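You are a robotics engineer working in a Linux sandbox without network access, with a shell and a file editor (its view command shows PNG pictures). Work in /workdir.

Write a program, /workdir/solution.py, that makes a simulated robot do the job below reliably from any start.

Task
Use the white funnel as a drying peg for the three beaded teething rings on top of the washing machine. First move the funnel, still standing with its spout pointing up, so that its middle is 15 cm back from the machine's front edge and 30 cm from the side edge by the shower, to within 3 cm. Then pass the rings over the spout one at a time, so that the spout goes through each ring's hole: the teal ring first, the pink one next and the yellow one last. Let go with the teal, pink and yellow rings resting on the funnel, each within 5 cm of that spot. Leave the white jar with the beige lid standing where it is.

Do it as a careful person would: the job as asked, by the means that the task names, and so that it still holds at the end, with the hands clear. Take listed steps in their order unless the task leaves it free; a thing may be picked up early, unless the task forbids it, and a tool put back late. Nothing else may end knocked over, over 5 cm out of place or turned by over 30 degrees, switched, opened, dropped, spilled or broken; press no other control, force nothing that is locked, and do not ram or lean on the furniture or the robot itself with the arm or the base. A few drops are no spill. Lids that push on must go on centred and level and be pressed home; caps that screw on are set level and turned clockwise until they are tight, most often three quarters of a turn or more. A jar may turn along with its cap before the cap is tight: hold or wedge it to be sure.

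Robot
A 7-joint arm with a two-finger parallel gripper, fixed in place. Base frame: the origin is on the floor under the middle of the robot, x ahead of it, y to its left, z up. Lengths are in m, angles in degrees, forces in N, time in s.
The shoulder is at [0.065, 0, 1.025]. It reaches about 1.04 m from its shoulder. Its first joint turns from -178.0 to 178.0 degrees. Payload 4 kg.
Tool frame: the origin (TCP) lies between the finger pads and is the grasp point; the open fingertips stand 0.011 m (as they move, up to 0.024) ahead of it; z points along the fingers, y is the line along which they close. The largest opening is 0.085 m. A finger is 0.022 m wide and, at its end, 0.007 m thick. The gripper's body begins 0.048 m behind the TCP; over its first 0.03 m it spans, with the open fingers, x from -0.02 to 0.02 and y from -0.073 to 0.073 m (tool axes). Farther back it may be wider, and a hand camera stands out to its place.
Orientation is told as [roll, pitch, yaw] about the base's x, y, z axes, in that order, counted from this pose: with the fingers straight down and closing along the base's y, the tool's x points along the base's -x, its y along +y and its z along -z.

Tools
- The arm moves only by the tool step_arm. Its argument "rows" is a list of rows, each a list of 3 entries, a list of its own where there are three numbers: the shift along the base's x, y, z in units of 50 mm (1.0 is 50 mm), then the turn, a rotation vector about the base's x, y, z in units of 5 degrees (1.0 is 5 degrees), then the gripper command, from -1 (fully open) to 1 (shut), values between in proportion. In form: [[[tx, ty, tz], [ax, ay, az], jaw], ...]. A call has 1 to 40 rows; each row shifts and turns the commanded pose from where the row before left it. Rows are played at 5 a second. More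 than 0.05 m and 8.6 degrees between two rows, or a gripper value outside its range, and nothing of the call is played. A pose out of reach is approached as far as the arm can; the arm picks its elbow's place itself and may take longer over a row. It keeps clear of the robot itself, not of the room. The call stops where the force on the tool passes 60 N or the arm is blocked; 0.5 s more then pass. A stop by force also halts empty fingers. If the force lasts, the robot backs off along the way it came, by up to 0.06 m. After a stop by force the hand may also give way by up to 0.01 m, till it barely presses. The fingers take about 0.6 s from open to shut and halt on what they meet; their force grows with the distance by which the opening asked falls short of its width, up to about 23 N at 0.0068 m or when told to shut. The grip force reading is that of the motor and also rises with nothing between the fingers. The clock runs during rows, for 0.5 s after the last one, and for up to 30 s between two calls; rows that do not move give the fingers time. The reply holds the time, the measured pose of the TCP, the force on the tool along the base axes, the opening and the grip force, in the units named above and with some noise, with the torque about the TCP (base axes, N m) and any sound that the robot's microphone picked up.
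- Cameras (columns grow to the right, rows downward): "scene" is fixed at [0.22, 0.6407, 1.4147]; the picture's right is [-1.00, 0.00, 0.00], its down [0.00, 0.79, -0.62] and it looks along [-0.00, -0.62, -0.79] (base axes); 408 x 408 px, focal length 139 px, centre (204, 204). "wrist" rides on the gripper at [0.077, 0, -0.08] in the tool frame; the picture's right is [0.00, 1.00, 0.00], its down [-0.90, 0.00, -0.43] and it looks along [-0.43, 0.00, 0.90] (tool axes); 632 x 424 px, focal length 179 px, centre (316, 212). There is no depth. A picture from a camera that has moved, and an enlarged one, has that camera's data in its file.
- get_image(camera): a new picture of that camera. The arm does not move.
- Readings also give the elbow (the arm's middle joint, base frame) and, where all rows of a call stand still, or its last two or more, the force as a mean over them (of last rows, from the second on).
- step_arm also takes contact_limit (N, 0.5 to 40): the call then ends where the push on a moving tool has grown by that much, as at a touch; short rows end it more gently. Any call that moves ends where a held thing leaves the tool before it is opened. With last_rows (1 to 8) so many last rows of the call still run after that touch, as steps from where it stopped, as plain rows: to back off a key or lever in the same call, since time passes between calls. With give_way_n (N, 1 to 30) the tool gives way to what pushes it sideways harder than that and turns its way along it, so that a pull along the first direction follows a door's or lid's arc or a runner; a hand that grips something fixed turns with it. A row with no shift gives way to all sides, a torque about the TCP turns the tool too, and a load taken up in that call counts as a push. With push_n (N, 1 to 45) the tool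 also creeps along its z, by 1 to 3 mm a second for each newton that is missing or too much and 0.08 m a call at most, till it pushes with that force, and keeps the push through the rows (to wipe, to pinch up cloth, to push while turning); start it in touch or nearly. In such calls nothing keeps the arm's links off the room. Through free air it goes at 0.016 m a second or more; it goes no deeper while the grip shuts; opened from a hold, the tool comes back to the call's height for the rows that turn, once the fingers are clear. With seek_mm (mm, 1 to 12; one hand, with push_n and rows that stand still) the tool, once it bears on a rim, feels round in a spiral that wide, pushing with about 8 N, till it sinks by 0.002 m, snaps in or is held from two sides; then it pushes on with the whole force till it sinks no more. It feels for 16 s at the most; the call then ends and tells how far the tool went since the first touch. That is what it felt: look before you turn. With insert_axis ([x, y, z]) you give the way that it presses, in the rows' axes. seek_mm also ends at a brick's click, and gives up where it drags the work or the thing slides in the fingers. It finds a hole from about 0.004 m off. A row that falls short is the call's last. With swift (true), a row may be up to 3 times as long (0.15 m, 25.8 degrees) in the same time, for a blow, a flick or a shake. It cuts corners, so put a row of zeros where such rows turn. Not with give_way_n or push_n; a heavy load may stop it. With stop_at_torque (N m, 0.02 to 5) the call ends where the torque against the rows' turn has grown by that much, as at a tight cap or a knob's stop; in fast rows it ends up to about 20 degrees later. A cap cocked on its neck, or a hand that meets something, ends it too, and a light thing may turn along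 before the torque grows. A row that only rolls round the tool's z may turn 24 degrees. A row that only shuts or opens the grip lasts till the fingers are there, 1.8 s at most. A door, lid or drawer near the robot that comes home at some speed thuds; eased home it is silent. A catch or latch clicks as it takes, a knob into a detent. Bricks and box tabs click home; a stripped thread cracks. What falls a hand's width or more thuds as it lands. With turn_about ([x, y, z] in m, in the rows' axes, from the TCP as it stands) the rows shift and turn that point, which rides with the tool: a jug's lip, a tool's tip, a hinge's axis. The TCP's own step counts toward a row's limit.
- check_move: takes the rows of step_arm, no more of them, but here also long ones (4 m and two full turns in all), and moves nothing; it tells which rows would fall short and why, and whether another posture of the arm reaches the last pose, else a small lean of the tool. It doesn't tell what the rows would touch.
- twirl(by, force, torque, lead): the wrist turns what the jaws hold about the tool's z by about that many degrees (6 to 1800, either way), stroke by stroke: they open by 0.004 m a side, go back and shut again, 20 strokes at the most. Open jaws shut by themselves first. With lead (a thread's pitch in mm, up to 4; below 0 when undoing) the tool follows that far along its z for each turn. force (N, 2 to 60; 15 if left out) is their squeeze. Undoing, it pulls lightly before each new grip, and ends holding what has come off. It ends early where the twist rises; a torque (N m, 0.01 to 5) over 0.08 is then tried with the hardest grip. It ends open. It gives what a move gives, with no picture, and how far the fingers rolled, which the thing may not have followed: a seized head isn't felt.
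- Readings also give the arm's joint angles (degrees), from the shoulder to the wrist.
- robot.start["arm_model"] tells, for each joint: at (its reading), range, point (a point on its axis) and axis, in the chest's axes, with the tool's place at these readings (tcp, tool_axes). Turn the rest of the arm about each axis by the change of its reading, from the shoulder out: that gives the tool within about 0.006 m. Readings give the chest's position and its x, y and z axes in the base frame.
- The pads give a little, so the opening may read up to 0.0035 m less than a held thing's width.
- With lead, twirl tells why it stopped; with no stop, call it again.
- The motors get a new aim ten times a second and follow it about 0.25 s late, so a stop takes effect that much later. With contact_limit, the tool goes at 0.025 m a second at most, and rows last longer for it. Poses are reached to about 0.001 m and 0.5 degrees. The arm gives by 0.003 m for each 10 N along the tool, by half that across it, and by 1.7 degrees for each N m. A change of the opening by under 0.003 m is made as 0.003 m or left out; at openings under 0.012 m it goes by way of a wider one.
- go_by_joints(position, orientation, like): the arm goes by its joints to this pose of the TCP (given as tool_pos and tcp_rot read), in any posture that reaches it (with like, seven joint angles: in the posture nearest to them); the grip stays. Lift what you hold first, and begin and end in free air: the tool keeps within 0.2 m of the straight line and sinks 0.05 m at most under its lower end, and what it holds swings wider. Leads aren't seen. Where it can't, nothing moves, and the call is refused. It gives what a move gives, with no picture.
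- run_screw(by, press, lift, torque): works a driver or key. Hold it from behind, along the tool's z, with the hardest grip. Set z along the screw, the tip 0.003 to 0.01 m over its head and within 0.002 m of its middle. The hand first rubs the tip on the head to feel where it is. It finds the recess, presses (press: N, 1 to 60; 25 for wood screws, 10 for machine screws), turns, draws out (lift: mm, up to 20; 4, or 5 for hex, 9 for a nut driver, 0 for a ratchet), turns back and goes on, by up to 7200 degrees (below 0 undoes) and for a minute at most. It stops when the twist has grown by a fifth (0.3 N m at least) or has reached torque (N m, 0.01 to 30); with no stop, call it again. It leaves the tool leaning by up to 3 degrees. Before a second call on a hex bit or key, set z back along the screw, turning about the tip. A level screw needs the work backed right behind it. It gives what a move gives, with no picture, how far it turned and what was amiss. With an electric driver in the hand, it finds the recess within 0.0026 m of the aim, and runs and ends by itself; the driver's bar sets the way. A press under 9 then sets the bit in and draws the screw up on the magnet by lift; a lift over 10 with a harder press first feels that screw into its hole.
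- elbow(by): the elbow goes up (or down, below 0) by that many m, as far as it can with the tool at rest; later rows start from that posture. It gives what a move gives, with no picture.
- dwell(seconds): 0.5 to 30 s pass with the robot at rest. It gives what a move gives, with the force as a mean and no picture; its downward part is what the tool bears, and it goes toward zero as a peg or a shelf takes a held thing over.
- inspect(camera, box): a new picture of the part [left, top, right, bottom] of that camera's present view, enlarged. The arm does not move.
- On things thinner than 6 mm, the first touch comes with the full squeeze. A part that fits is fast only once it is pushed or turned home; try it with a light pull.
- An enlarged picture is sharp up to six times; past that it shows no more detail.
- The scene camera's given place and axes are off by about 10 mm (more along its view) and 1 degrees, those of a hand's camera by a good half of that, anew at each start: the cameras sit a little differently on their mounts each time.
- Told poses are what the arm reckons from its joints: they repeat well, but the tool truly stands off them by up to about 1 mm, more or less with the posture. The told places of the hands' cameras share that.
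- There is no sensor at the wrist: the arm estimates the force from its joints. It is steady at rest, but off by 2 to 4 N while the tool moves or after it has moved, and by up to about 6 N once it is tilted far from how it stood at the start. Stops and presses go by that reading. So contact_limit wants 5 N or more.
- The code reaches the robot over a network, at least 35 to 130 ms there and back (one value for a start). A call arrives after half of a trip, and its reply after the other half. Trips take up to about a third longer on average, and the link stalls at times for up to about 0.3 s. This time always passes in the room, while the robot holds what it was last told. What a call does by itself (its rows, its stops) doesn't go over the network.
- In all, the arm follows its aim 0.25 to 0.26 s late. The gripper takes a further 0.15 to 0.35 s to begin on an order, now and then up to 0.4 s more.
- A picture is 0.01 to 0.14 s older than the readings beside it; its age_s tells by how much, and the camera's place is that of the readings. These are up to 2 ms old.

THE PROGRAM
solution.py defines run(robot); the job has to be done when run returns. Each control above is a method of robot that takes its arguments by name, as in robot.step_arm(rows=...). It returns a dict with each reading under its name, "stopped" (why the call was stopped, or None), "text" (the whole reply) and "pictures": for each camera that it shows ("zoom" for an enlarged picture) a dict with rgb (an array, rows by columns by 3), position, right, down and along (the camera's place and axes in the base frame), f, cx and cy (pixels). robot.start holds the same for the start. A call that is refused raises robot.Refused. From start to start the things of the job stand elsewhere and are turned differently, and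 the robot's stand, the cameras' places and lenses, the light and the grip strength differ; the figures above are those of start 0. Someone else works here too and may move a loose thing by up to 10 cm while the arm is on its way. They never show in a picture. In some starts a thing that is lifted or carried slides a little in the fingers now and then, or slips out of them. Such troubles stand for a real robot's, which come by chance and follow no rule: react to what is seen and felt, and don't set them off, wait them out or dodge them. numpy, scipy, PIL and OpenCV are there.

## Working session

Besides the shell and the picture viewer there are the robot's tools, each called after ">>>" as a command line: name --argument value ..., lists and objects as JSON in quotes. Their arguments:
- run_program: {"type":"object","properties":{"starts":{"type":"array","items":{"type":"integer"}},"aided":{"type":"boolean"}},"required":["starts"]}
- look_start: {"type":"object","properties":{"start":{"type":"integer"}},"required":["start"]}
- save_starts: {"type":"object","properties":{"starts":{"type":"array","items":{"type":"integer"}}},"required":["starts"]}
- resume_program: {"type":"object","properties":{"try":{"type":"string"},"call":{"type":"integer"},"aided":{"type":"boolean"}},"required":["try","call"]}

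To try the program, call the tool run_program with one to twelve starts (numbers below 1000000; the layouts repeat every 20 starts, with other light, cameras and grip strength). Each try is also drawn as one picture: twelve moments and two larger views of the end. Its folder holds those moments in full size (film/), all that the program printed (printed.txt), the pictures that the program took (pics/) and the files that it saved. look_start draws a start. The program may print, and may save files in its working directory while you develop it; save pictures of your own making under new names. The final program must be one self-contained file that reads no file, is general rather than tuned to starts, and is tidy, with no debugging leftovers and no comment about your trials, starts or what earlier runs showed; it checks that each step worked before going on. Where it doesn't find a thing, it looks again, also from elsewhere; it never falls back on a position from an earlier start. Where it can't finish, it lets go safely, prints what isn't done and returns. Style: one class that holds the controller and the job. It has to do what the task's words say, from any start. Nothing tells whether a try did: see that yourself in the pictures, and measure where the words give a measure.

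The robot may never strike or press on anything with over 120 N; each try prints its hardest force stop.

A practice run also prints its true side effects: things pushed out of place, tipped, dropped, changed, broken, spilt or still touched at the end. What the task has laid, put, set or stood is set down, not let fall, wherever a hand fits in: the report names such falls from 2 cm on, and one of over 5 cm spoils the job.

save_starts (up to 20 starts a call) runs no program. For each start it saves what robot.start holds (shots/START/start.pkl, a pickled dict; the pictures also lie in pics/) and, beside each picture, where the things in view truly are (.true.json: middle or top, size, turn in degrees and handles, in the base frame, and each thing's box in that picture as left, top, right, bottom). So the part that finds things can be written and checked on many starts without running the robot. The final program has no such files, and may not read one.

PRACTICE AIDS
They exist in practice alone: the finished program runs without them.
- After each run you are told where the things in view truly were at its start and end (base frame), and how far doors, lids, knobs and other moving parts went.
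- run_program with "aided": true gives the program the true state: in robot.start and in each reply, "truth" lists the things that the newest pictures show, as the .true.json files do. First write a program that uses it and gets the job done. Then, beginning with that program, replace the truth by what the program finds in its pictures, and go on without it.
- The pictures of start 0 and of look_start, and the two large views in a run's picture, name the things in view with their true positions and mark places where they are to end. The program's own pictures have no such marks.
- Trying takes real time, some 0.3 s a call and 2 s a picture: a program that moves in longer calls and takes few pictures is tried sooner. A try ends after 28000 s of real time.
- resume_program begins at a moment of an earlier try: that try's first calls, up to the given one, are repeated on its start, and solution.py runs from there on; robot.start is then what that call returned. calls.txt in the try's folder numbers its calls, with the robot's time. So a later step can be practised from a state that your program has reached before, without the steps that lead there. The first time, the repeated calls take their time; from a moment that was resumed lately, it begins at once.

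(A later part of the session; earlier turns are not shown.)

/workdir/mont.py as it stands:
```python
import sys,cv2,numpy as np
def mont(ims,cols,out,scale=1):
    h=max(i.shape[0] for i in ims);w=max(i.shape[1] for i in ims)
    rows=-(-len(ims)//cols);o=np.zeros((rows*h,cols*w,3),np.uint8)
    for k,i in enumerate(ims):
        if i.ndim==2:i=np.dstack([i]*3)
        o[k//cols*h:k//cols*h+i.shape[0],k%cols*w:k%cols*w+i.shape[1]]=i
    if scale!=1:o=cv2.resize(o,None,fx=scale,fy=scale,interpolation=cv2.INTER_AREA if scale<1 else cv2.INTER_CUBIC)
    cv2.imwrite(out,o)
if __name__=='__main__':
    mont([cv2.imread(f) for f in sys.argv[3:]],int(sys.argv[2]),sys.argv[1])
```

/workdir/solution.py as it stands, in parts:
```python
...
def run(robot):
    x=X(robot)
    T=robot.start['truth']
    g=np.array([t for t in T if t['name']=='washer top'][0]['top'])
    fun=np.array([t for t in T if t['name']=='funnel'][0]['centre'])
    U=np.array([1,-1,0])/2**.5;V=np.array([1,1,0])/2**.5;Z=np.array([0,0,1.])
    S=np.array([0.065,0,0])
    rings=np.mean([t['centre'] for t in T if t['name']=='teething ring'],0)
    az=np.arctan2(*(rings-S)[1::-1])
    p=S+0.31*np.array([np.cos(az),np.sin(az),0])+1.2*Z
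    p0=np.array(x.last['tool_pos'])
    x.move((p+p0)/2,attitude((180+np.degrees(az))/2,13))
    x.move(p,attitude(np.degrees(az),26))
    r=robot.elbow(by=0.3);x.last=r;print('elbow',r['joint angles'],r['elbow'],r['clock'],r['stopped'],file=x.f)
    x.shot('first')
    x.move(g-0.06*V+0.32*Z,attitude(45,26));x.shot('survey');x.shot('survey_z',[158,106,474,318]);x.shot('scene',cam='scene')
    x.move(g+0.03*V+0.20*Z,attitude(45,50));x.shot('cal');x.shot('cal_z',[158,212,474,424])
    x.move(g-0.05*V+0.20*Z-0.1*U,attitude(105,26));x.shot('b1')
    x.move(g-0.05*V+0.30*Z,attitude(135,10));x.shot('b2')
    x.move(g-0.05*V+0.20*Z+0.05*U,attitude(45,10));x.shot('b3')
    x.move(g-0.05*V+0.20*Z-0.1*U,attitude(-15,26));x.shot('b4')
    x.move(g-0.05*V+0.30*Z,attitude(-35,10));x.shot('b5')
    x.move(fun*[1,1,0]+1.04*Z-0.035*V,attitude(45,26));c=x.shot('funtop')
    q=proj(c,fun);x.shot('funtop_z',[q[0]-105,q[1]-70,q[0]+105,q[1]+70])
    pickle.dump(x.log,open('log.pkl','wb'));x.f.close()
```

View /workdir/v/a.png

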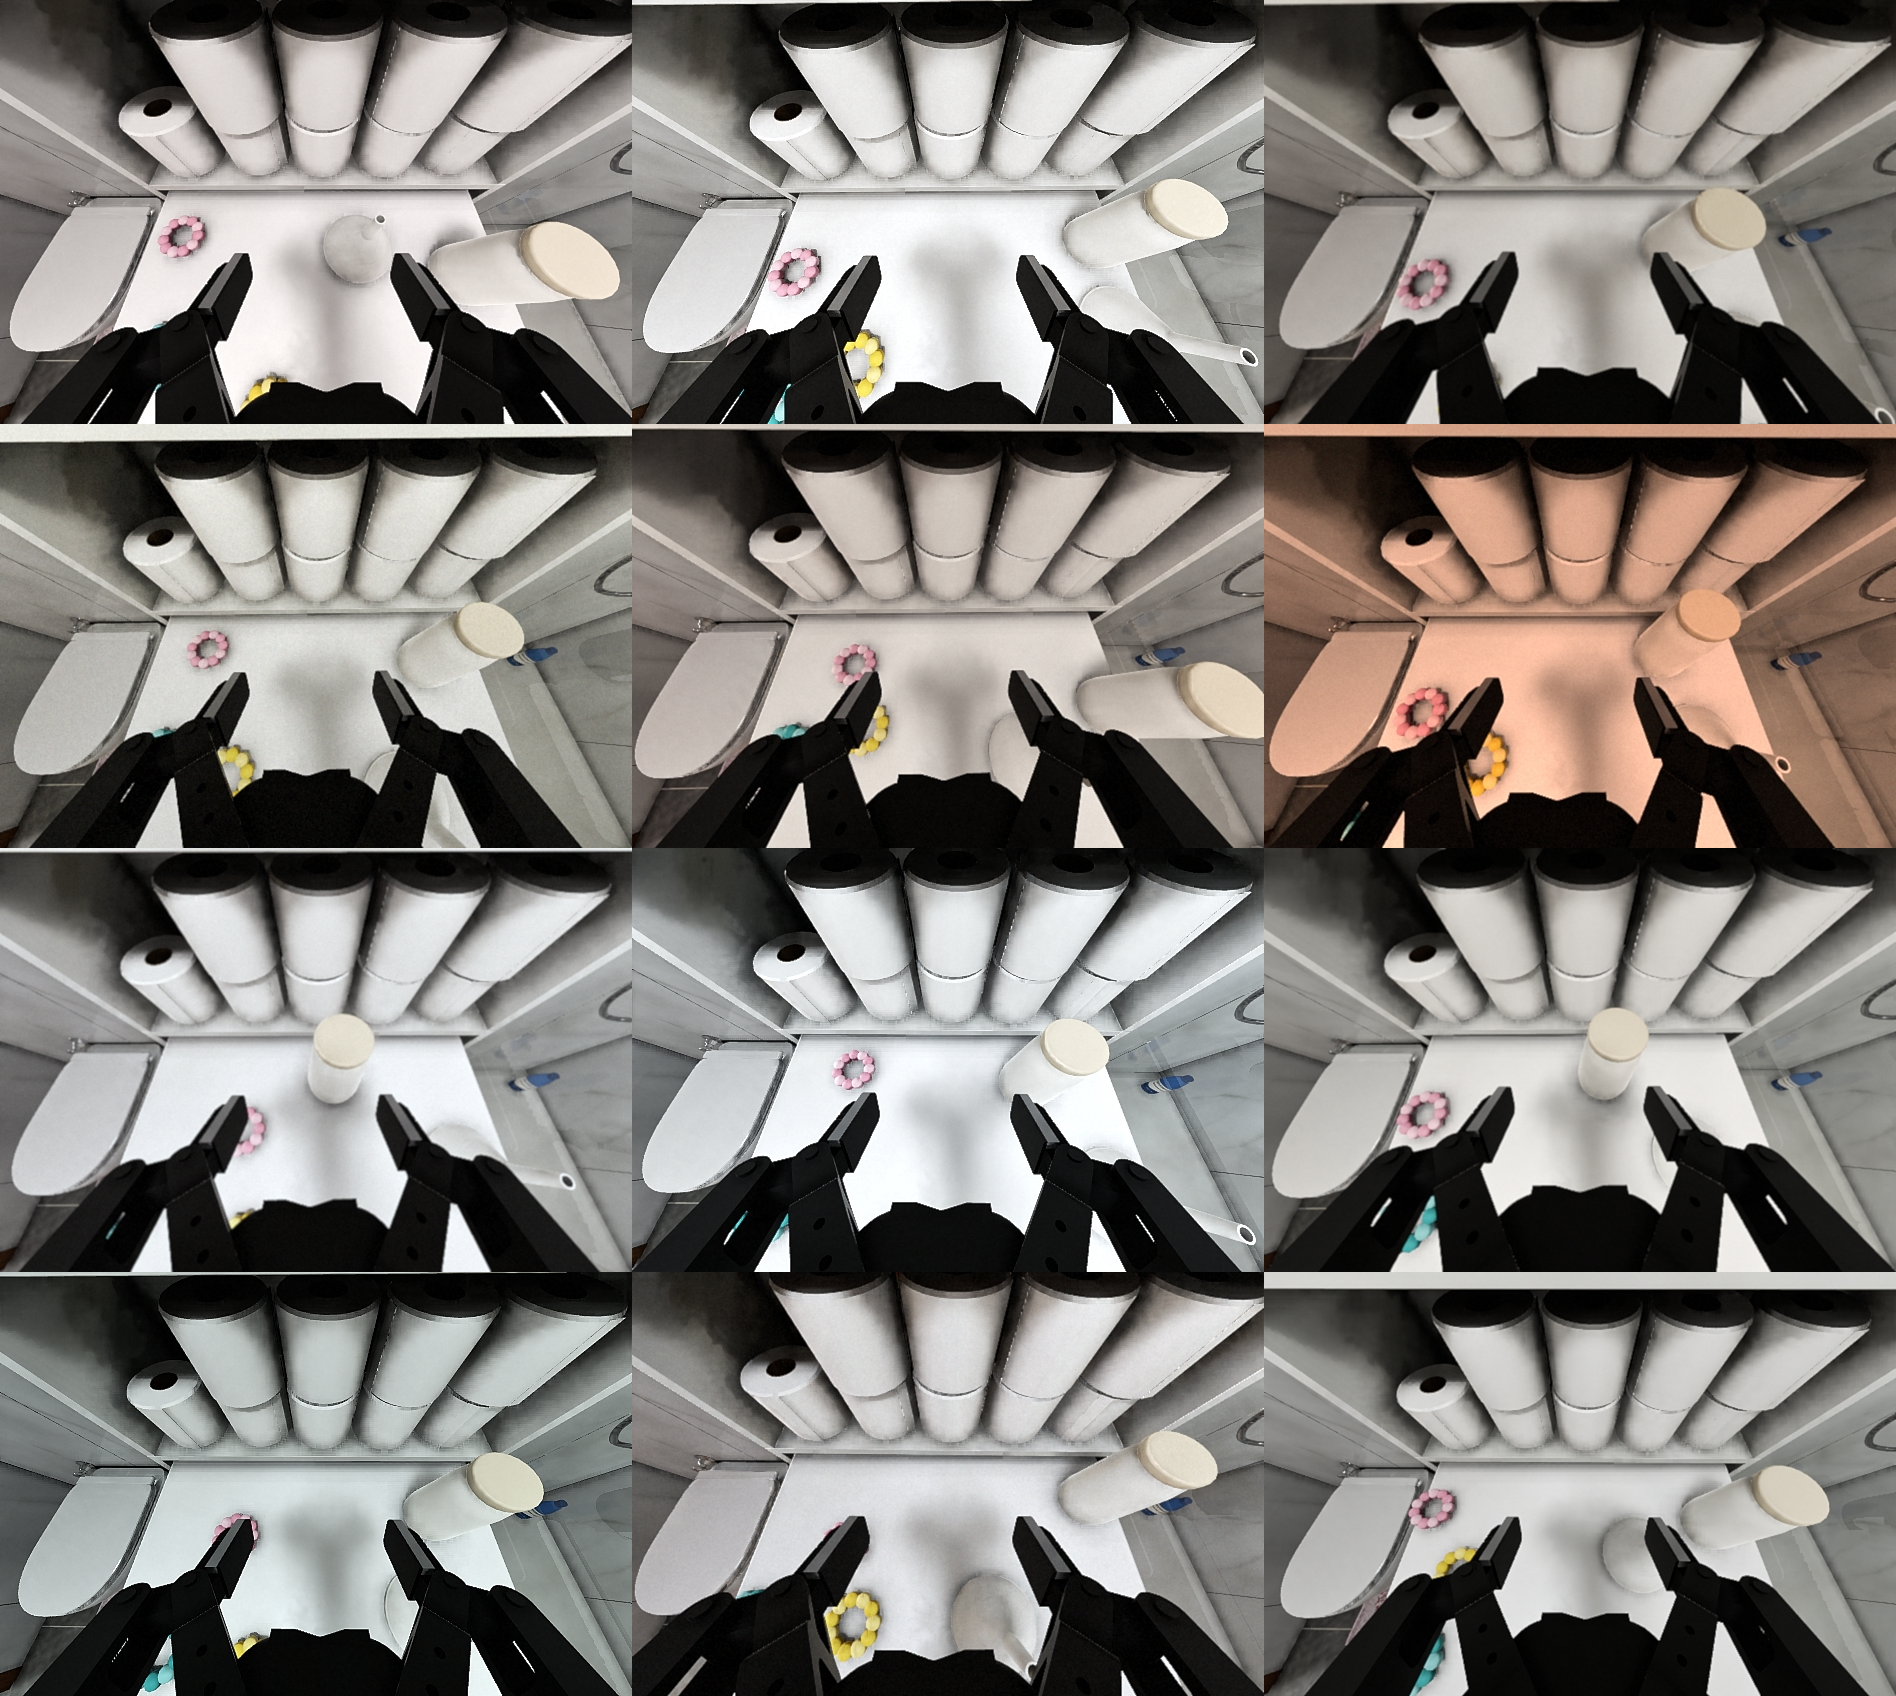

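```bash
cd /workdir; python3 -c "
import pickle,cv2,glob
from mont import mont
ims=[];b=[]
for s in (0,2,5,6,9,10,12,13,15,17,18,19):
    L=pickle.load(open(f'runs/003_start{s}/log.pkl','rb'))
    ims+= [l['pic']['rgb'][20:270,140:490,::-1] for l in L if l['tag'] in('survey',)]
    b+= [l['pic']['rgb'][87:337,141:491,::-1] for l in L if l['tag'] in('funtop_z',)]
mont(ims+b,4,'v/a.png')
"
```

```text
(no output)
```

View /workdir/v/a.png

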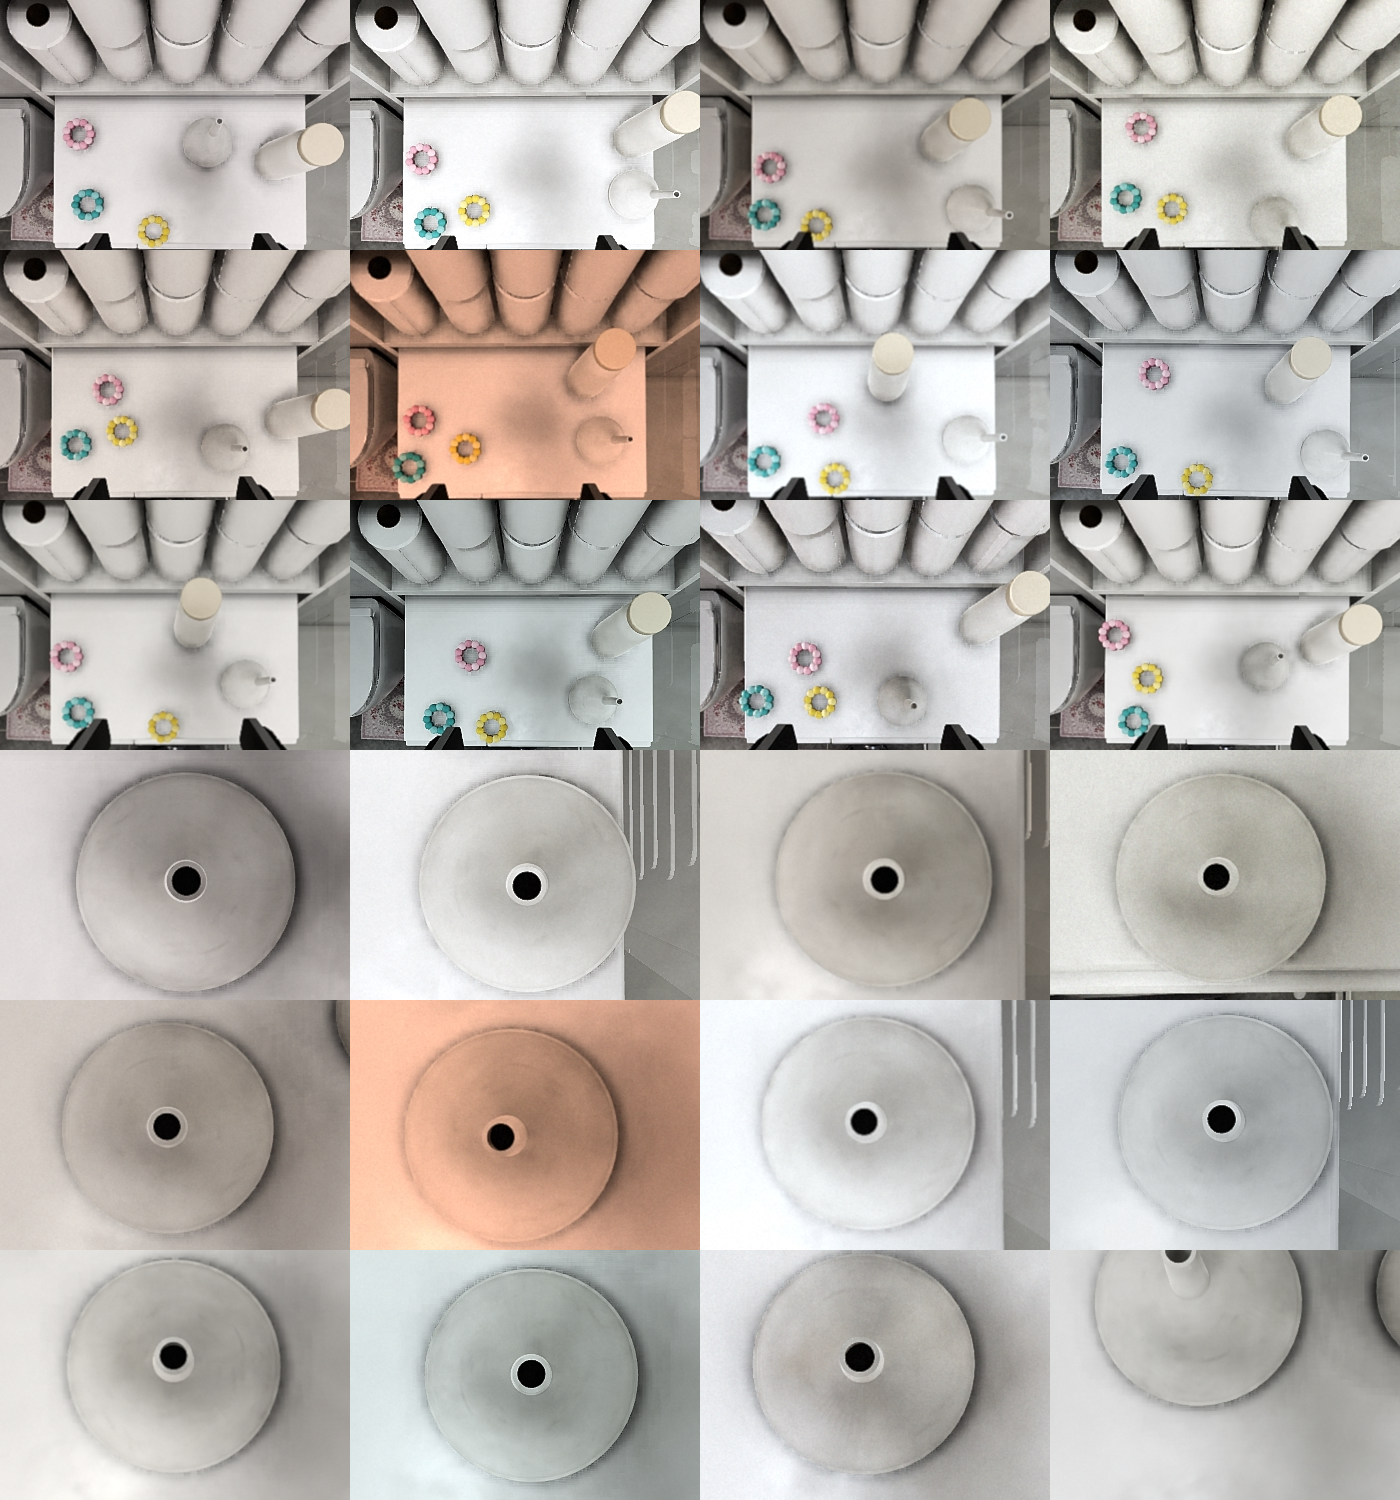

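```bash
cd /workdir; cat > dev.py <<'EOF'
import pickle,json,cv2,numpy as np,glob
from mont import mont
STARTS=(0,2,5,6,9,10,12,13,15,17,18,19)
def truth(s):
    T={}
    for c in ('scene','wrist'):
        for t in json.load(open(f'/workdir/shots/{s%20}/pics/000_{c}.true.json'))['things']:
            T[(t['name'],tuple(t.get('centre',t.get('top'))))]=t
    T=list(T.values())
    g=lambda n:[np.array(t.get('centre',t.get('top'))) for t in T if t['name']==n]
    r=g('teething ring')
    return dict(teal=r[0],pink=r[1],yellow=r[2],funnel=g('funnel')[0],goal=g('washer top')[0],jar=g('scent bead jar')[0])
def load(s,run='003'):
    L=pickle.load(open(f'/workdir/runs/{run}_start{s}/log.pkl','rb'))
    return {l['tag']:l for l in L}
def pproj(p,P):
    d=np.array(P)-p['position'];z=d@p['along']
    return np.stack([p['cx']+p['f']*(d@p['right'])/z,p['cy']+p['f']*(d@p['down'])/z],-1)-.5
EOF
cat > t1.py <<'EOF'
from dev import *
ims=[]
for s in STARTS:
    T=truth(s);L=load(s);p=L['survey']['pic'];rgb=p['rgb'].astype(np.float32)
    g=T['goal'];U=np.array([1,-1,0])/2**.5;V=np.array([1,1,0])/2**.5
    q=pproj(p,[g+a*U+b*V for a in np.linspace(-.27,.27,30) for b in np.linspace(-.12,.15,15)]).round().astype(int)
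    w=np.median(rgb[q[:,1],q[:,0]],0)
    x=cv2.GaussianBlur(rgb,(0,0),.7)/w
    l=np.log(x+.03)
    a=l[...,0]-l[...,1]; b=(l[...,0]+l[...,1])/2-l[...,2]
    im=np.zeros((300,300,3),np.uint8)
    P=np.array([g+u*U+v*V for u in np.linspace(-.295,.295,300) for v in np.linspace(-.14,.19,165)])
    q=pproj(p,P).round().astype(int)
    A=a[q[:,1],q[:,0]];B=b[q[:,1],q[:,0]]
    im[np.clip(200-B*120,0,299).astype(int),np.clip(170+A*120,0,299).astype(int)]=np.clip(x[q[:,1],q[:,0]][:,::-1]*220,0,255)
    for r in (.1,.2,.5): cv2.circle(im,(170,200),int(r*120),(0,120,0),1)
    cv2.putText(im,f'{s} {w.astype(int)}',(2,290),0,.5,(255,255,255))
    ims.append(im)
mont(ims,4,'v/a.png')
EOF
python3 t1.py
```

```text
(no output)
```

View /workdir/v/a.png

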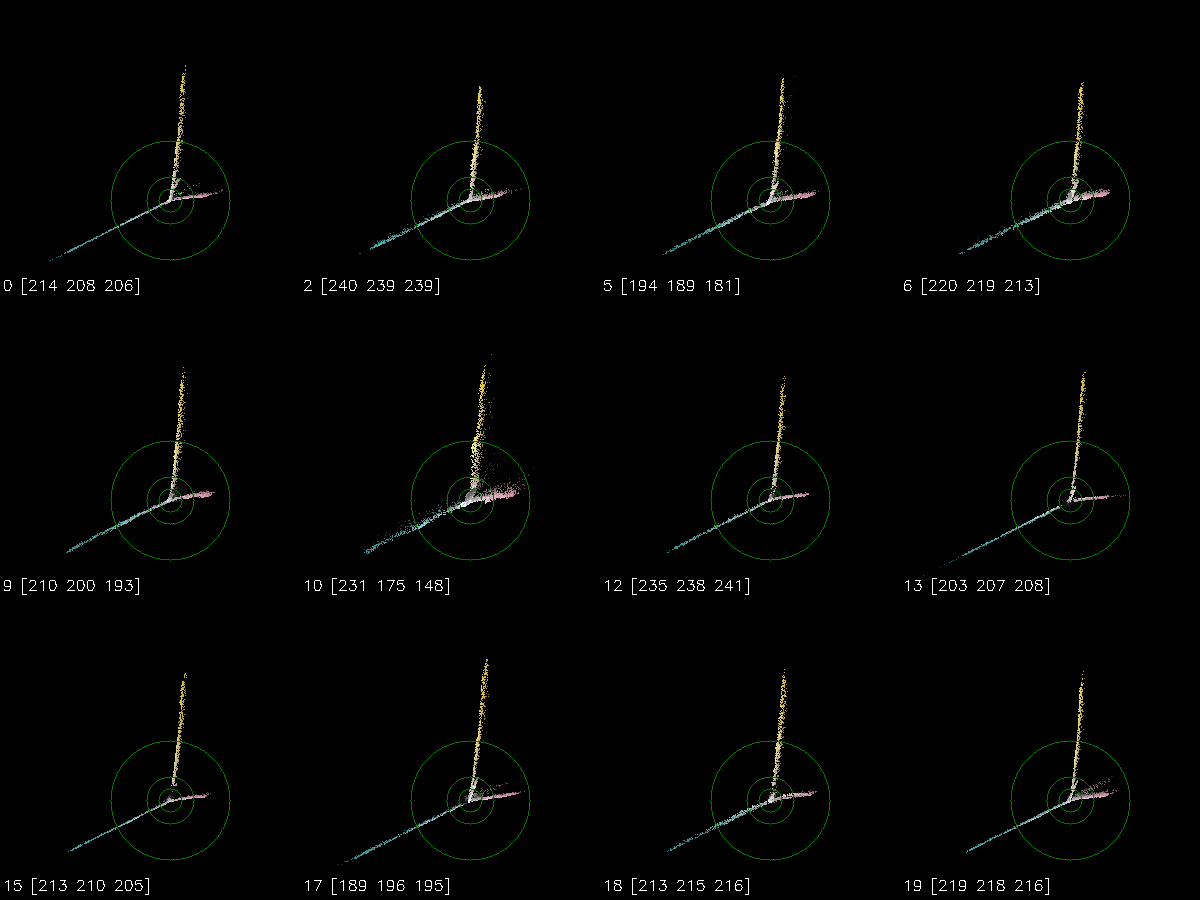

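```bash
cd /workdir; cat > vis.py <<'EOF'
import cv2
import numpy as np
from scipy.optimize import least_squares
from scipy.spatial.transform import Rotation
UP = np.array([0.0, 0.0, 1.0])
TOP_Z=0.85
HUES={'teal':(207,0.22),'pink':(10,0.11),'yellow':(84,0.3)}
def mounted(position, axes, mount):
    return position + mount[:3] @ axes, Rotation.from_rotvec(mount[3:6]).as_matrix() @ axes
def make_view(picture, mount=np.zeros(6)):
    axes = np.array([picture["right"], picture["down"], picture["along"]], float)
    u, _, v = np.linalg.svd(axes)
    position, axes = mounted(np.array(picture["position"], float), u @ v, mount)
    rgb = cv2.GaussianBlur(np.asarray(picture["rgb"], np.float32), (0, 0), 0.7)
    grey = rgb.mean(2)
    bright = grey > np.percentile(grey, 60)
    white = np.median(rgb[bright] / grey[bright][:, None], 0)
    level = np.percentile(grey, 90)
    log = np.log(rgb / white / level + 0.04)
    chroma = np.dstack([log[..., 0] - log[..., 1], (log[..., 0] + log[..., 1]) / 2 - log[..., 2]])
    return dict(position=position, axes=axes, f=picture["f"], centre=np.array([picture["cx"], picture["cy"]]) - 0.5,
                grey=(grey / level).astype(np.float32), chroma=chroma.astype(np.float32),rgb=picture['rgb'])
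def project(view, points):
    local = (np.asarray(points) - view["position"]) @ view["axes"].T
    return view["centre"] + view["f"] * local[..., :2] / np.maximum(local[..., 2:], 1e-3)
def rays(view, pixels):
    flat = (np.asarray(pixels, float) - view["centre"]) / view["f"]
    way = np.concatenate([flat, np.ones_like(flat[..., :1])], -1) @ view["axes"]
    return way / np.linalg.norm(way, axis=-1, keepdims=True)
def on_plane(view, pixels, z):
    way = rays(view, pixels)
    return view["position"] + way * (z - view["position"][2]) / way[..., 2:]
def sample(view, image, points, outside=0.0):
    at = project(view, points).astype(np.float32)
    flat=at.reshape(-1, at.shape[-2], 2)
    return cv2.remap(image, flat, None, cv2.INTER_LINEAR, borderMode=cv2.BORDER_CONSTANT, borderValue=outside).reshape(at.shape[:-1])
def colour_mask(view, colour):
    hue, least = HUES[colour]
    c, s = np.cos(np.radians(hue)), np.sin(np.radians(hue))
    along, across = view["chroma"] @ [c, s], view["chroma"] @ [-s, c]
    return (along > least) & (np.abs(across) < 0.03 + 0.4 * along) & (view["grey"] > 0.1)
EOF
cat > t2.py <<'EOF'
from dev import *
from vis import *
R0=np.diag([-1.,1,-1])
M=[];A=[]
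for s in STARTS:
    for l in load(s).values():
        if l['tag']=='scene':continue
        r=l['last'];R=Rotation.from_euler('xyz',r['tcp_rot'],degrees=True).as_matrix()@R0
        p=l['pic'];M.append((p['position']-r['tool_pos'])@R);A.append(np.array([p['right'],p['down'],p['along']])@R)
print(np.median(M,0),np.std(M,0));print(np.median(A,0).round(4))
ims=[]
for s in (0,2,10,12):
    L=load(s)
    for t in ('b1','b3','b4'):
        v=make_view(L[t]['pic']);im=v['rgb'][...,::-1].copy()
        for c,col in zip(HUES,((255,0,0),(0,0,255),(0,160,0))): im[colour_mask(v,c)]=col
        ims.append(im)
mont(ims,3,'v/a.png',.8)
EOF
python3 t2.py
```

```text
[ 0.07642106 -0.00038356 -0.0784168 ] [0.00030346 0.00030351 0.00023438]
[[-1.000e-04  1.000e+00 -2.000e-04]
 [-9.027e-01 -2.000e-04 -4.302e-01]
 [-4.303e-01  1.000e-04  9.027e-01]]
```

View /workdir/v/a.png

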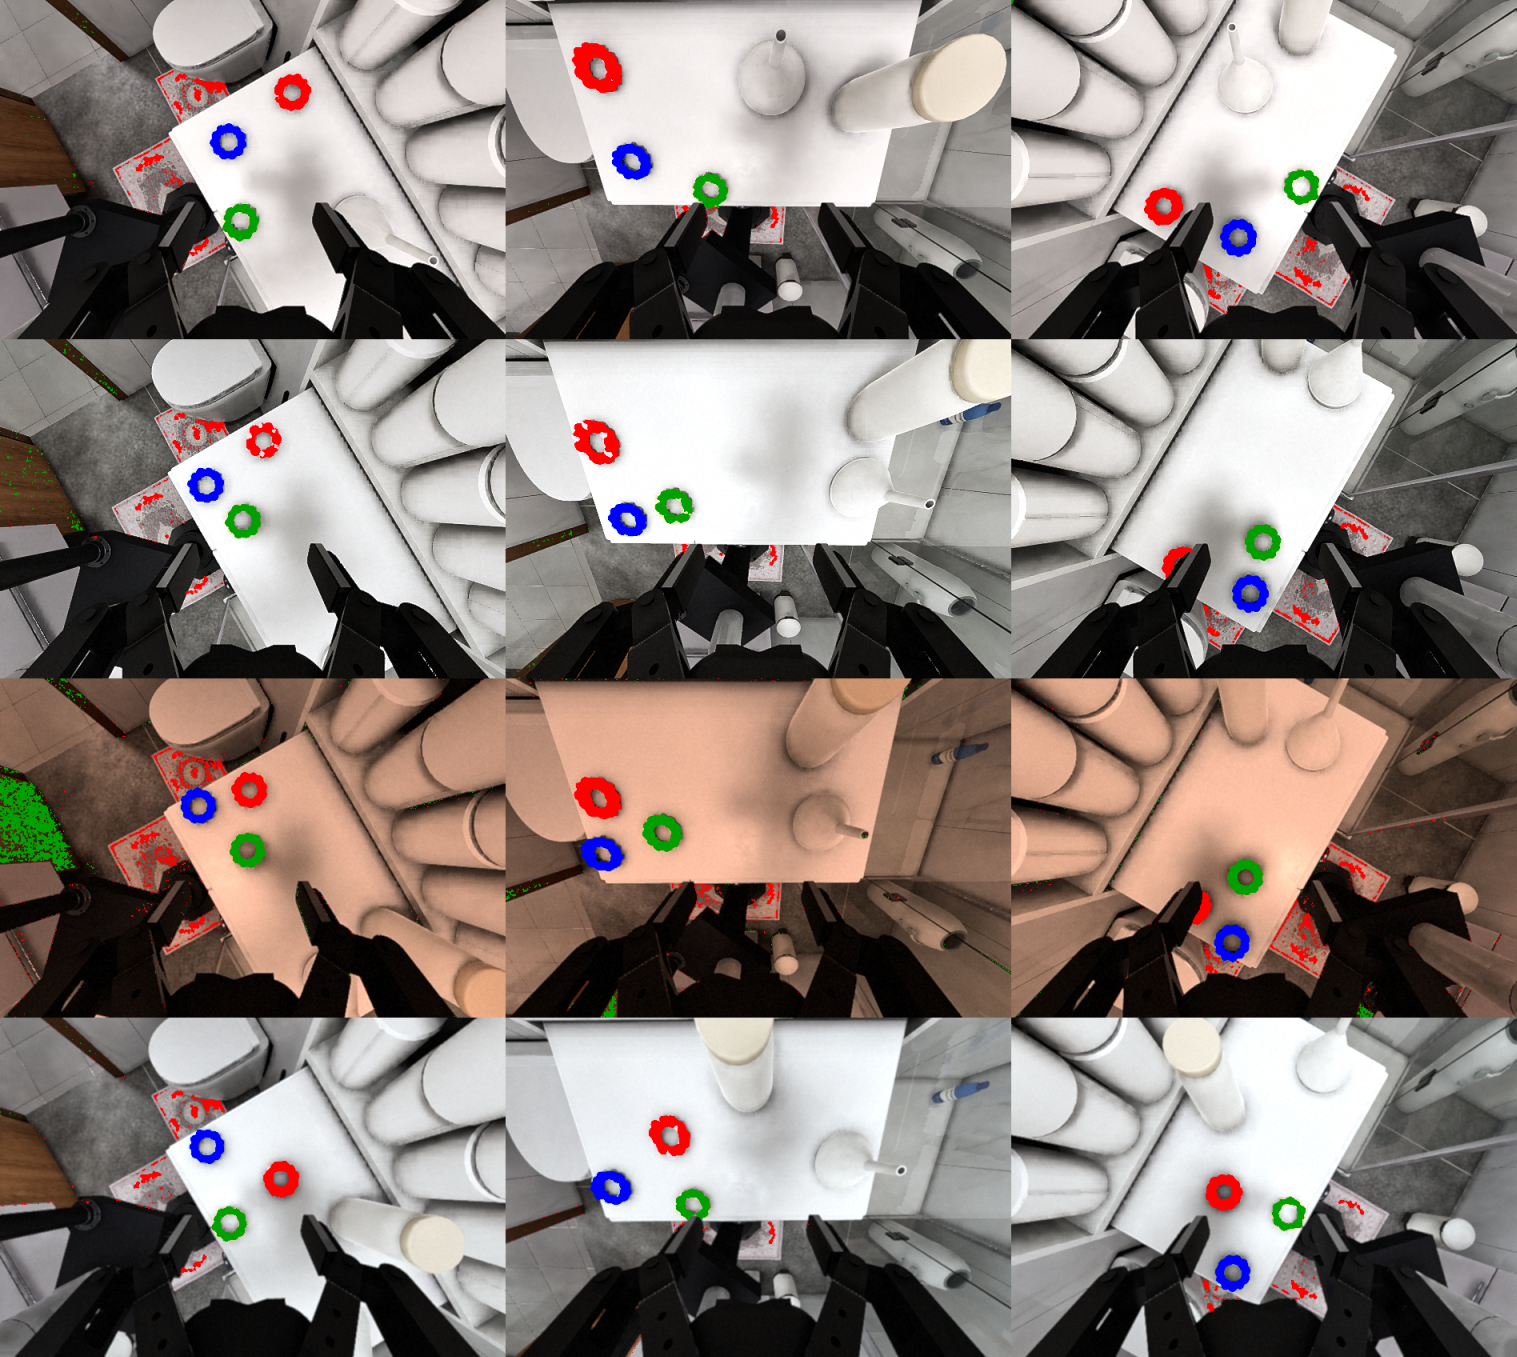

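```bash
cd /workdir; cat > t3.py <<'EOF'
from dev import *
from vis import *
def outline(view,colour,near,reach=0.055):
    m=colour_mask(view,colour).astype(np.uint8)
    m=cv2.morphologyEx(m,cv2.MORPH_OPEN,np.ones((2,2),np.uint8),anchor=(0,0)) if 0 else m
    pts=[];mid=[]
    a,b=np.nonzero(m[:,1:]!=m[:,:-1]);pts.append(np.c_[b+.5,a])
    a,b=np.nonzero(m[1:]!=m[:-1]);pts.append(np.c_[b,a+.5])
    pts=np.vstack(pts)
    dark=cv2.dilate((view['grey']<0.13).astype(np.uint8),np.ones((5,5),np.uint8))
    pts=pts[dark[pts[:,1].astype(int),pts[:,0].astype(int)]==0]
    w=rays(view,pts);d=near-view['position']
    off=np.linalg.norm(d-(w@d)[:,None]*w,axis=1)
    return pts[off<reach]
def beads(c,ph,Rc):
    a=ph+np.arange(11)*2*np.pi/11
    return c+Rc*np.c_[np.cos(a),np.sin(a),0*a]
def dist(view,pts,B):
    w=rays(view,pts);d=B-view['position']
    return np.sqrt(np.maximum((d*d).sum(1)[None]-(w@d.T)**2,1e-12)).min(1)
def hole(view,P):
    q=project(view,P);dep=(P-view['position'])@view['axes'][2];r=view['f']*0.0055/dep
    g=view['grey'];s=cv2.GaussianBlur(g,(0,0),r*.5)-cv2.GaussianBlur(g,(0,0),r*1.2)
    yy,xx=np.mgrid[:g.shape[0],:g.shape[1]]
    s[np.hypot(xx-q[0],yy-q[1])>5*r]=0
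    i=np.unravel_index(s.argmin(),s.shape)
    m=np.hypot(xx-i[1],yy-i[0])<1.4*r
    lo,hi=np.percentile(g[m],[5,85]);w=np.clip((hi-g)/(hi-lo)*2-.5,0,1)*m
    return np.array([(w*xx).sum(),(w*yy).sum()])/w.sum(),np.sqrt(w.sum()/np.pi)*dep/view['f']
res={}
for s in STARTS+(3,):
    T=truth(s);L=load(s,'003' if s!=3 else '002')
    if s==19:T['funnel']=np.array([.647,.342,.912])
    tags=[t for t in L if t not in('scene','survey_z') or (t=='survey_z' and s!=3)]
    V={t:make_view(L[t]['pic']) for t in tags}
    obs=[];ph={}
    for k,c in enumerate(HUES):
        C=np.r_[T[c][:2],.8585]
        for t in tags:
            v=V[t];q=project(v,C)
            if not(30<q[0]<600 and 30<q[1]<300) or (C-v['position'])@v['axes'][2]<.05:continue
            p=outline(v,c,C,.06)
            if len(p)<120:continue
            p=p[::max(1,len(p)//200)]
            best=None
            m=on_plane(v,p,.8585).mean(0)
            for p0 in np.arange(3)*2*np.pi/33:
                r=least_squares(lambda x:1e3*(dist(v,p,beads(np.r_[x[:2],.8585],x[2],.029))-x[3]),[m[0],m[1],p0,.01],loss='cauchy',f_scale=1,x_scale=[1e-3,1e-3,.03,1e-3])
                if best is None or r.cost<best.cost:best=r
            if best.cost/len(p)<.3: obs.append((k,t,p));ph.setdefault(k,[]).append(best.x[2])
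    ph=[np.angle(np.mean(np.exp(11j*np.array(ph[k]))))/11 for k in range(3)]
    sp=np.r_[T['funnel'][:2],.975]
    H=[(t,)+hole(V[t],sp) for t in ('funtop','funtop_z','survey','b3') if t in V and not(s==19 and t=='funtop_z')]
    def f(x):
        W={}
        for t in tags:
            p,a=mounted(V[t]['position'],V[t]['axes'],x[:6]);W[t]=dict(V[t],position=p,axes=a)
        out=[]
        for k,t,p in obs:
            d=dist(W[t],p,beads(np.r_[x[6+3*k:8+3*k],.8585],x[8+3*k],x[15]));out.append(1e3*(d-np.median(d))*np.sqrt(200/len(p)))
        for t,q,r in H:
            out.append(np.repeat(1e3*(on_plane(W[t],q,.975)[:2]-x[16:18]),20))
        return np.concatenate(out)
    x0=np.r_[np.zeros(6),np.concatenate([np.r_[T[c][:2],ph[k]] for k,c in enumerate(HUES)]),.029,sp[:2]]
    xs=np.r_[[1e-3]*3,[3e-3]*3,[1e-3,1e-3,.03]*3,1e-3,1e-3,1e-3]
    r=least_squares(f,x0,loss='soft_l1',f_scale=3,x_scale=xs);r=least_squares(f,r.x,loss='cauchy',f_scale=1,x_scale=xs);x=r.x
    print(s,len(obs),'t',(x[:3]*1e3).round(1),'r',np.degrees(x[3:6]).round(2),'err',(1e3*(x-x0)[[6,7,9,10,12,13,16,17]]).round(1),'Rc',round(x[15]*1e3,2),'rms',np.median(abs(r.fun)).round(2),'hole',round(H[1][2]*1e3,2))
    res[s]=x
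pickle.dump(res,open('mounts.pkl','wb'))
EOF
time python3 t3.py
```

```text
0 9 t [-2.7 -1.7  4.3] r [-0.28  0.45 -0.12] err [-1.9  1.  -0.8  2.3 -1.3  0.4  0.4  1.4] Rc 27.85 rms 0.31 hole 4.67Traceback (most recent call last):
  File "/workdir/t3.py", line 51, in <module>
    ph=[np.angle(np.mean(np.exp(11j*np.array(ph[k]))))/11 for k in range(3)]
                                             ~~^^^
KeyError: 1

real	0m3.837s
user	0m4.985s
sys	0m0.108s
```

```bash
cd /workdir; sed -i 's/if best.cost\/len(p)<.3:/if best.cost\/len(p)<.45:/' t3.py; sed -i 's/for k in range(3)\]$/if k in ph else 0 for k in range(3)]/' t3.py; time python3 t3.py
```

```text
0 23 t [-2.9 -1.   4.4] r [-0.34  0.37 -0.16] err [-1.5  0.7 -0.4  1.8 -0.8  0.1  0.2  1. ] Rc 27.75 rms 0.45 hole 4.67
2 11 t [ 1.9 -3.1  2.5] r [-0.07  0.48 -0.21] err [ 1.00000e-01 -3.00000e-01  1.29480e+03  1.14075e+04  1.00000e+00
 -1.00000e-01  5.00000e-01 -2.00000e-01] Rc 27.65 rms 0.4 hole 4.45
5 9 t [-2.9 -2.5 -1.7] r [-0.02  0.32  0.22] err [-1.9  2.  -0.8  2.2 -1.   1.5 -0.1  2.3] Rc 27.74 rms 0.41 hole 4.4
6 4 t [541.3  32.7  -8.8] r [-1.49  0.26 -2.99] err [ 369.7 -384.6  374.7 -388.6  299.7 -580.5  358.9 -400.7] Rc 28.01 rms 0.31 hole 4.11
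9 8 t [-0.   1.1 -5.5] r [-0.5  -0.7  -0.78] err [ 2.5  2.6  2.4  1.4  2.4  2.1 -0.1  1.1] Rc 27.56 rms 0.34 hole 4.22
10 10 t [ 7.7 -2.4 -2.6] r [-0.06 -0.3  -0.14] err [ 1.1 -0.4  2.4 -1.9  1.5 -1.6 -0.2 -0.7] Rc 27.59 rms 0.43 hole 4.22
12 2 t [-291.8    5.8    2.3] r [-0.54 -1.6  -0.4 ] err [-195.1  196.8  229.2  309.4 -199.1  201.1 -206.9  203.7] Rc 26.75 rms 0.24 hole 4.12
13 10 t [ 2.2  3.2 -0.4] r [-0.06  0.09  0.56] err [ 0.5 -1.4  0.4 -0.7 -0.1 -1.3 -0.5 -1.3] Rc 27.69 rms 0.41 hole 4.34
15 4 t [18.5  8.7 -3.1] r [-0.14 -0.25 -0.52] err [  12.7  -12.3 -279.6  -46.7   12.2  -13.    11.4  -14.4] Rc 27.71 rms 0.31 hole 4.21
17 17 t [-0.5  1.  -2.4] r [-0.02  0.45  0.19] err [-0.   0.4 -0.1 -0.3  0.  -0.  -0.  -0.3] Rc 27.79 rms 0.35 hole 4.39
18 22 t [2.9 2.  9.4] r [ 1.18 -0.52  0.31] err [-0.1  0.4 -0.2  0.2  0.   1.   0.   0.4] Rc 27.65 rms 0.47 hole 4.6
19 1 t [-1016.8  -107.1   -45. ] r [ -1.46  -6.79 -12.21] err [ -333.1 -1458.   -538.    776.5    -0.      0.   -591.7   750.4] Rc 27.97 rms 0.21 hole 5.25
3 22 t [-0.4 -0.   5.8] r [-0.06 -0.04 -0.25] err [-1.   0.6 -0.3  0.6 -0.4  0.6 -1.   1.2] Rc 27.77 rms 0.36 hole 4.59
real	3m40.031s
user	7m0.162s
sys	0m0.173s
```

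```bash
cd /workdir; cat > t4.py <<'EOF'
from dev import *
L=load(17);p=L['cal_z']['pic'];print(p['f'],p['cx'],p['cy'])
im=p['rgb'][...,::-1]
im=(255*(im/255.)**.6).astype(np.uint8)
im=cv2.resize(im,None,fx=2.5,fy=2.5,interpolation=cv2.INTER_CUBIC)
for x in range(0,632,50):cv2.line(im,(int(x*2.5),0),(int(x*2.5),1060),(0,200,0),1);cv2.putText(im,str(x),(int(x*2.5)+2,14),0,.5,(0,0,255))
for y in range(0,424,50):cv2.line(im,(0,int(y*2.5)),(1580,int(y*2.5)),(0,200,0),1);cv2.putText(im,str(y),(2,int(y*2.5)+14),0,.5,(0,0,255))
cv2.imwrite('v/a.png',im)
EOF
python3 t4.py
```

```text
357.5 316.0 0.0
```

View /workdir/v/a.png

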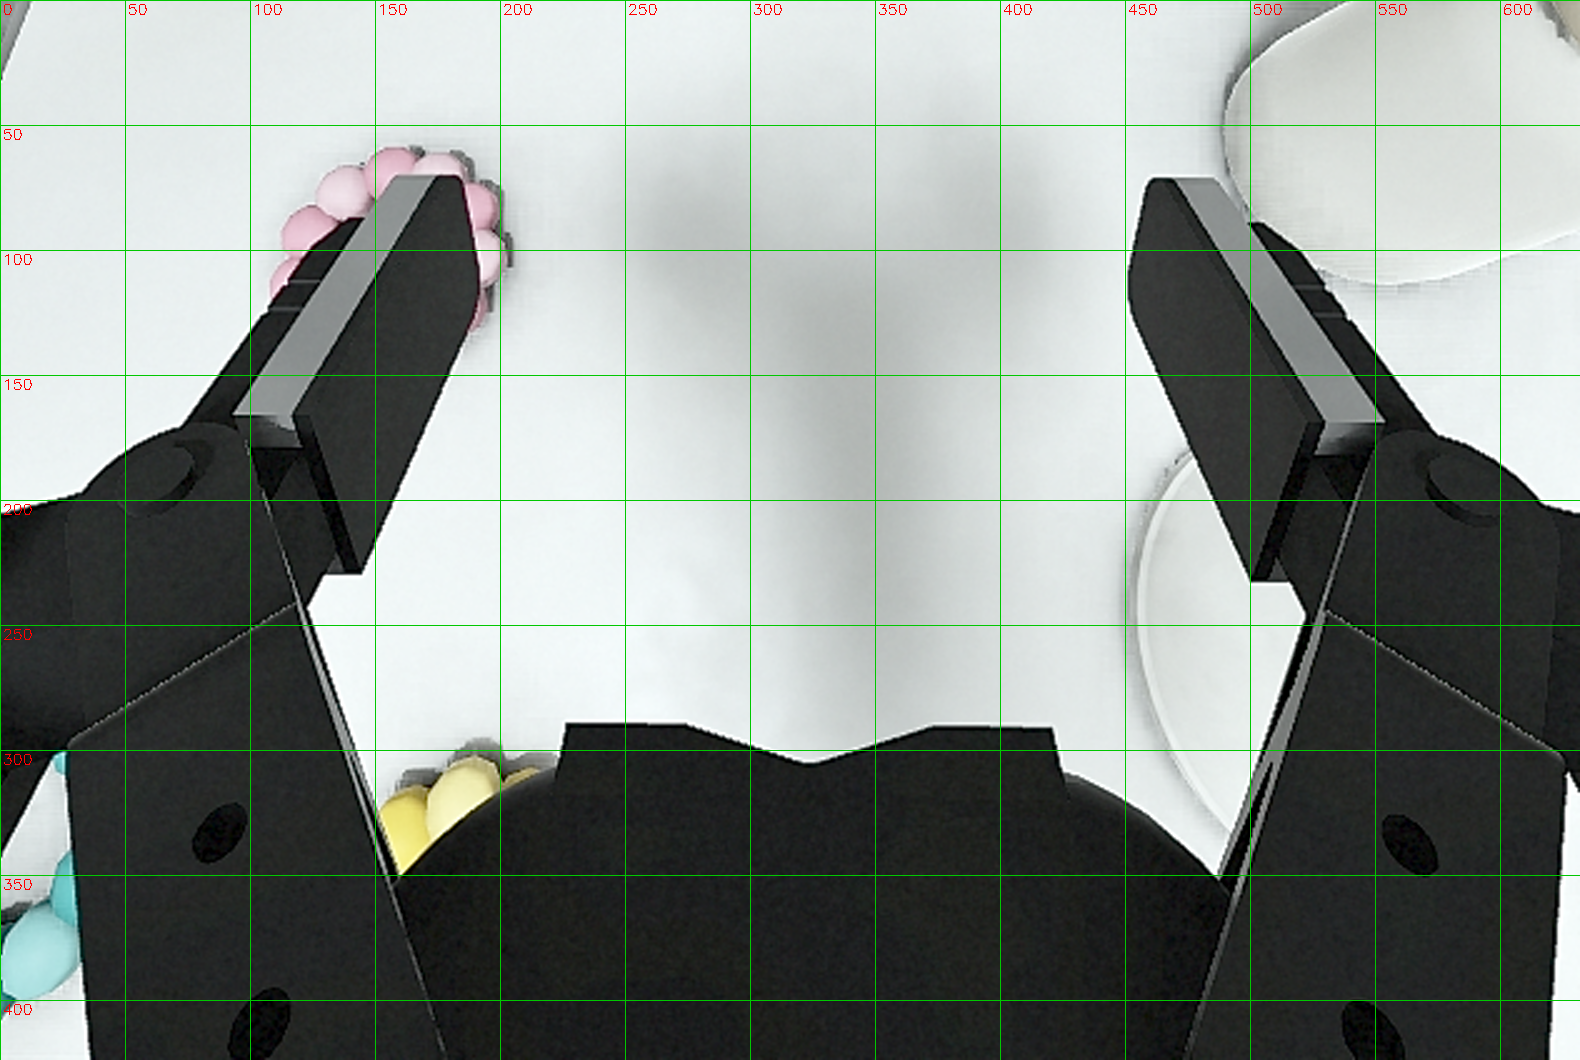

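```bash
cd /workdir; export OMP_NUM_THREADS=1 OPENBLAS_NUM_THREADS=1; python3 - <<'EOF'
s=open('t3.py').read()
s=s[:s.index('res={}')]
s+='''
def torus(view,pts,c,Rc=.028):
    return dist(view,pts,c+Rc*np.c_[np.cos(AN),np.sin(AN),0*AN])
AN=np.arange(66)*2*np.pi/66
res={};OBS={}
for s in STARTS+(3,):
    T=truth(s);L=load(s,'003' if s!=3 else '002')
    if s==19:T['funnel']=np.array([.647,.342,.912])
    tags=[t for t in L if t not in('scene','survey_z') or (t=='survey_z' and s!=3)]
    V={t:make_view(L[t]['pic']) for t in tags}
    obs=[]
    for k,c in enumerate(HUES):
        C=np.r_[T[c][:2],.8585]
        for t in tags:
            v=V[t];q=project(v,C)
            if not(30<q[0]<600 and 30<q[1]<330) or (C-v['position'])@v['axes'][2]<.05:continue
            if (C-v['position'])[2]/np.linalg.norm(C-v['position'])>-.7:continue
            p=outline(v,c,C,.06)
            if len(p)<100:continue
            p=p[::max(1,len(p)//300)]
            m=on_plane(v,p,.8585).mean(0)
            r=least_squares(lambda x:1e3*(torus(v,p,np.r_[x[:2],.8585],x[3])-x[2]),[m[0],m[1],.009,.028],loss='cauchy',f_scale=2,x_scale=1e-3)
            P=on_plane(v,p,.8585)-np.r_[r.x[:2],.8585];good=(abs(r.fun)<2.5)&(np.hypot(*P.T[:2])>.028)
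            cov=len(set((np.arctan2(P[good,1],P[good,0])*12/np.pi)//1))
            if cov==24 and np.median(abs(r.fun))<1.1: obs.append((k,t,project(v,np.r_[r.x[:2],.8585]),.8585))
    sp=np.r_[T['funnel'][:2],.975]
    obs+=[(3,t,hole(V[t],sp)[0],.975) for t in ('funtop','funtop_z','survey','b3') if t in V and not(s==19 and t=='funtop_z') and project(V[t],sp)[1]<250]
    G={t:{k:V[t][k] for k in('position','axes','f','centre')} for t in tags}
    X0=np.r_[np.concatenate([T[c][:2] for c in HUES]),sp[:2]]
    OBS[s]=(G,obs,X0)
    def f(x):
        out=[]
        for k,t,q,z in obs:
            p,a=mounted(G[t]['position'],G[t]['axes'],x[:6])
            out.append(1e3*(on_plane(dict(G[t],position=p,axes=a),q,z)[:2]-x[6+2*k:8+2*k]))
        return np.concatenate(out+[500*(x[6:]-X0)])
    r=least_squares(f,np.r_[np.zeros(6),X0],loss='soft_l1',f_scale=1,x_scale=1e-3);r=least_squares(f,r.x,loss='cauchy',f_scale=1,x_scale=1e-3);x=r.x
    print(s,len(obs),'t',(x[:3]*1e3).round(1),'r',np.degrees(x[3:6]).round(2),'err',(1e3*(x[6:]-X0)).round(1),'med',np.median(abs(r.fun)).round(2),'max',abs(r.fun).max().round(1))
    res[s]=x
pickle.dump((res,OBS),open('mounts.pkl','wb'))
'''
open('t3.py','w').write(s)
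EOF
time python3 t3.py
```

```text
0 25 t [-2.4 -0.5  5.2] r [-0.39  0.43 -0.22] err [-0.8  0.4  0.1  1.1 -0.3  0.1  0.1  0.3] med 0.22 max 1.6
2 16 t [ 1.2 -2.9  2.9] r [-0.07  0.39 -0.18] err [ 0.3 -0.8  0.   0.   0.9 -0.1  0.1 -0.1] med 0.13 max 0.6
5 20 t [-1.8 -1.   0.1] r [-0.26  0.51  0.06] err [-0.9  2.   0.1  1.7 -0.5  1.6 -0.3  1. ] med 0.2 max 28.9
6 24 t [ 3.5 -0.2 -9.4] r [-0.01 -0.17 -0.54] err [-0.3  0.1  0.4 -0.6  0.5 -0.7  0.1 -0.6] med 0.16 max 0.8
9 27 t [ 1.7  0.6 -5.6] r [-0.3  -0.56 -0.37] err [1.  0.6 1.2 0.1 1.4 0.7 0.8 0.3] med 0.24 max 1.2
10 26 t [ 7.9 -3.2 -3.3] r [ 0.07 -0.25  0.03] err [ 0.3 -0.6  0.7 -1.7  0.6 -1.6  0.3 -0.4] med 0.25 max 1.0
12 23 t [ 2.  -0.  -4.4] r [ 0.13 -0.47 -0.39] err [0.9 1.  1.6 0.9 0.6 0.5 0.6 0.4] med 0.23 max 1.2
13 23 t [ 2.6  2.6 -0.7] r [-0.    0.12  0.56] err [ 0.6 -1.2  0.7 -0.7  0.3 -1.   0.  -1.3] med 0.16 max 1.0
15 22 t [ 0.4  5.5 -3.6] r [ 0.09 -0.26 -0.3 ] err [0.3 0.9 1.1 0.5 0.5 0.6 0.5 0.2] med 0.12 max 0.7
17 25 t [-0.5  1.  -2.5] r [-0.01  0.45  0.23] err [-0.1  0.3 -0.2 -0.3  0.2 -0.1  0.1 -0.3] med 0.13 max 0.8
18 24 t [2.8 2.6 9.4] r [ 1.17 -0.54  0.28] err [ 0.1  0.1  0.2 -0.4  0.1  0.5 -0.4  0. ] med 0.2 max 1.1
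19 20 t [-2.   1.  -9.7] r [-0.01  0.25  0.3 ] err [ -0.8   0.3  -1.4  -0.3  -0.2  -0.3   6.9 -12.9] med 0.28 max 23.7
3 24 t [ 0.6 -0.4  5.9] r [-0.02  0.01 -0.34] err [-0.2  0.5  0.8 -0.1  0.2  0.2 -0.3  0.7] med 0.25 max 1.0
real	0m11.067s
user	0m10.595s
sys	0m0.209s
```

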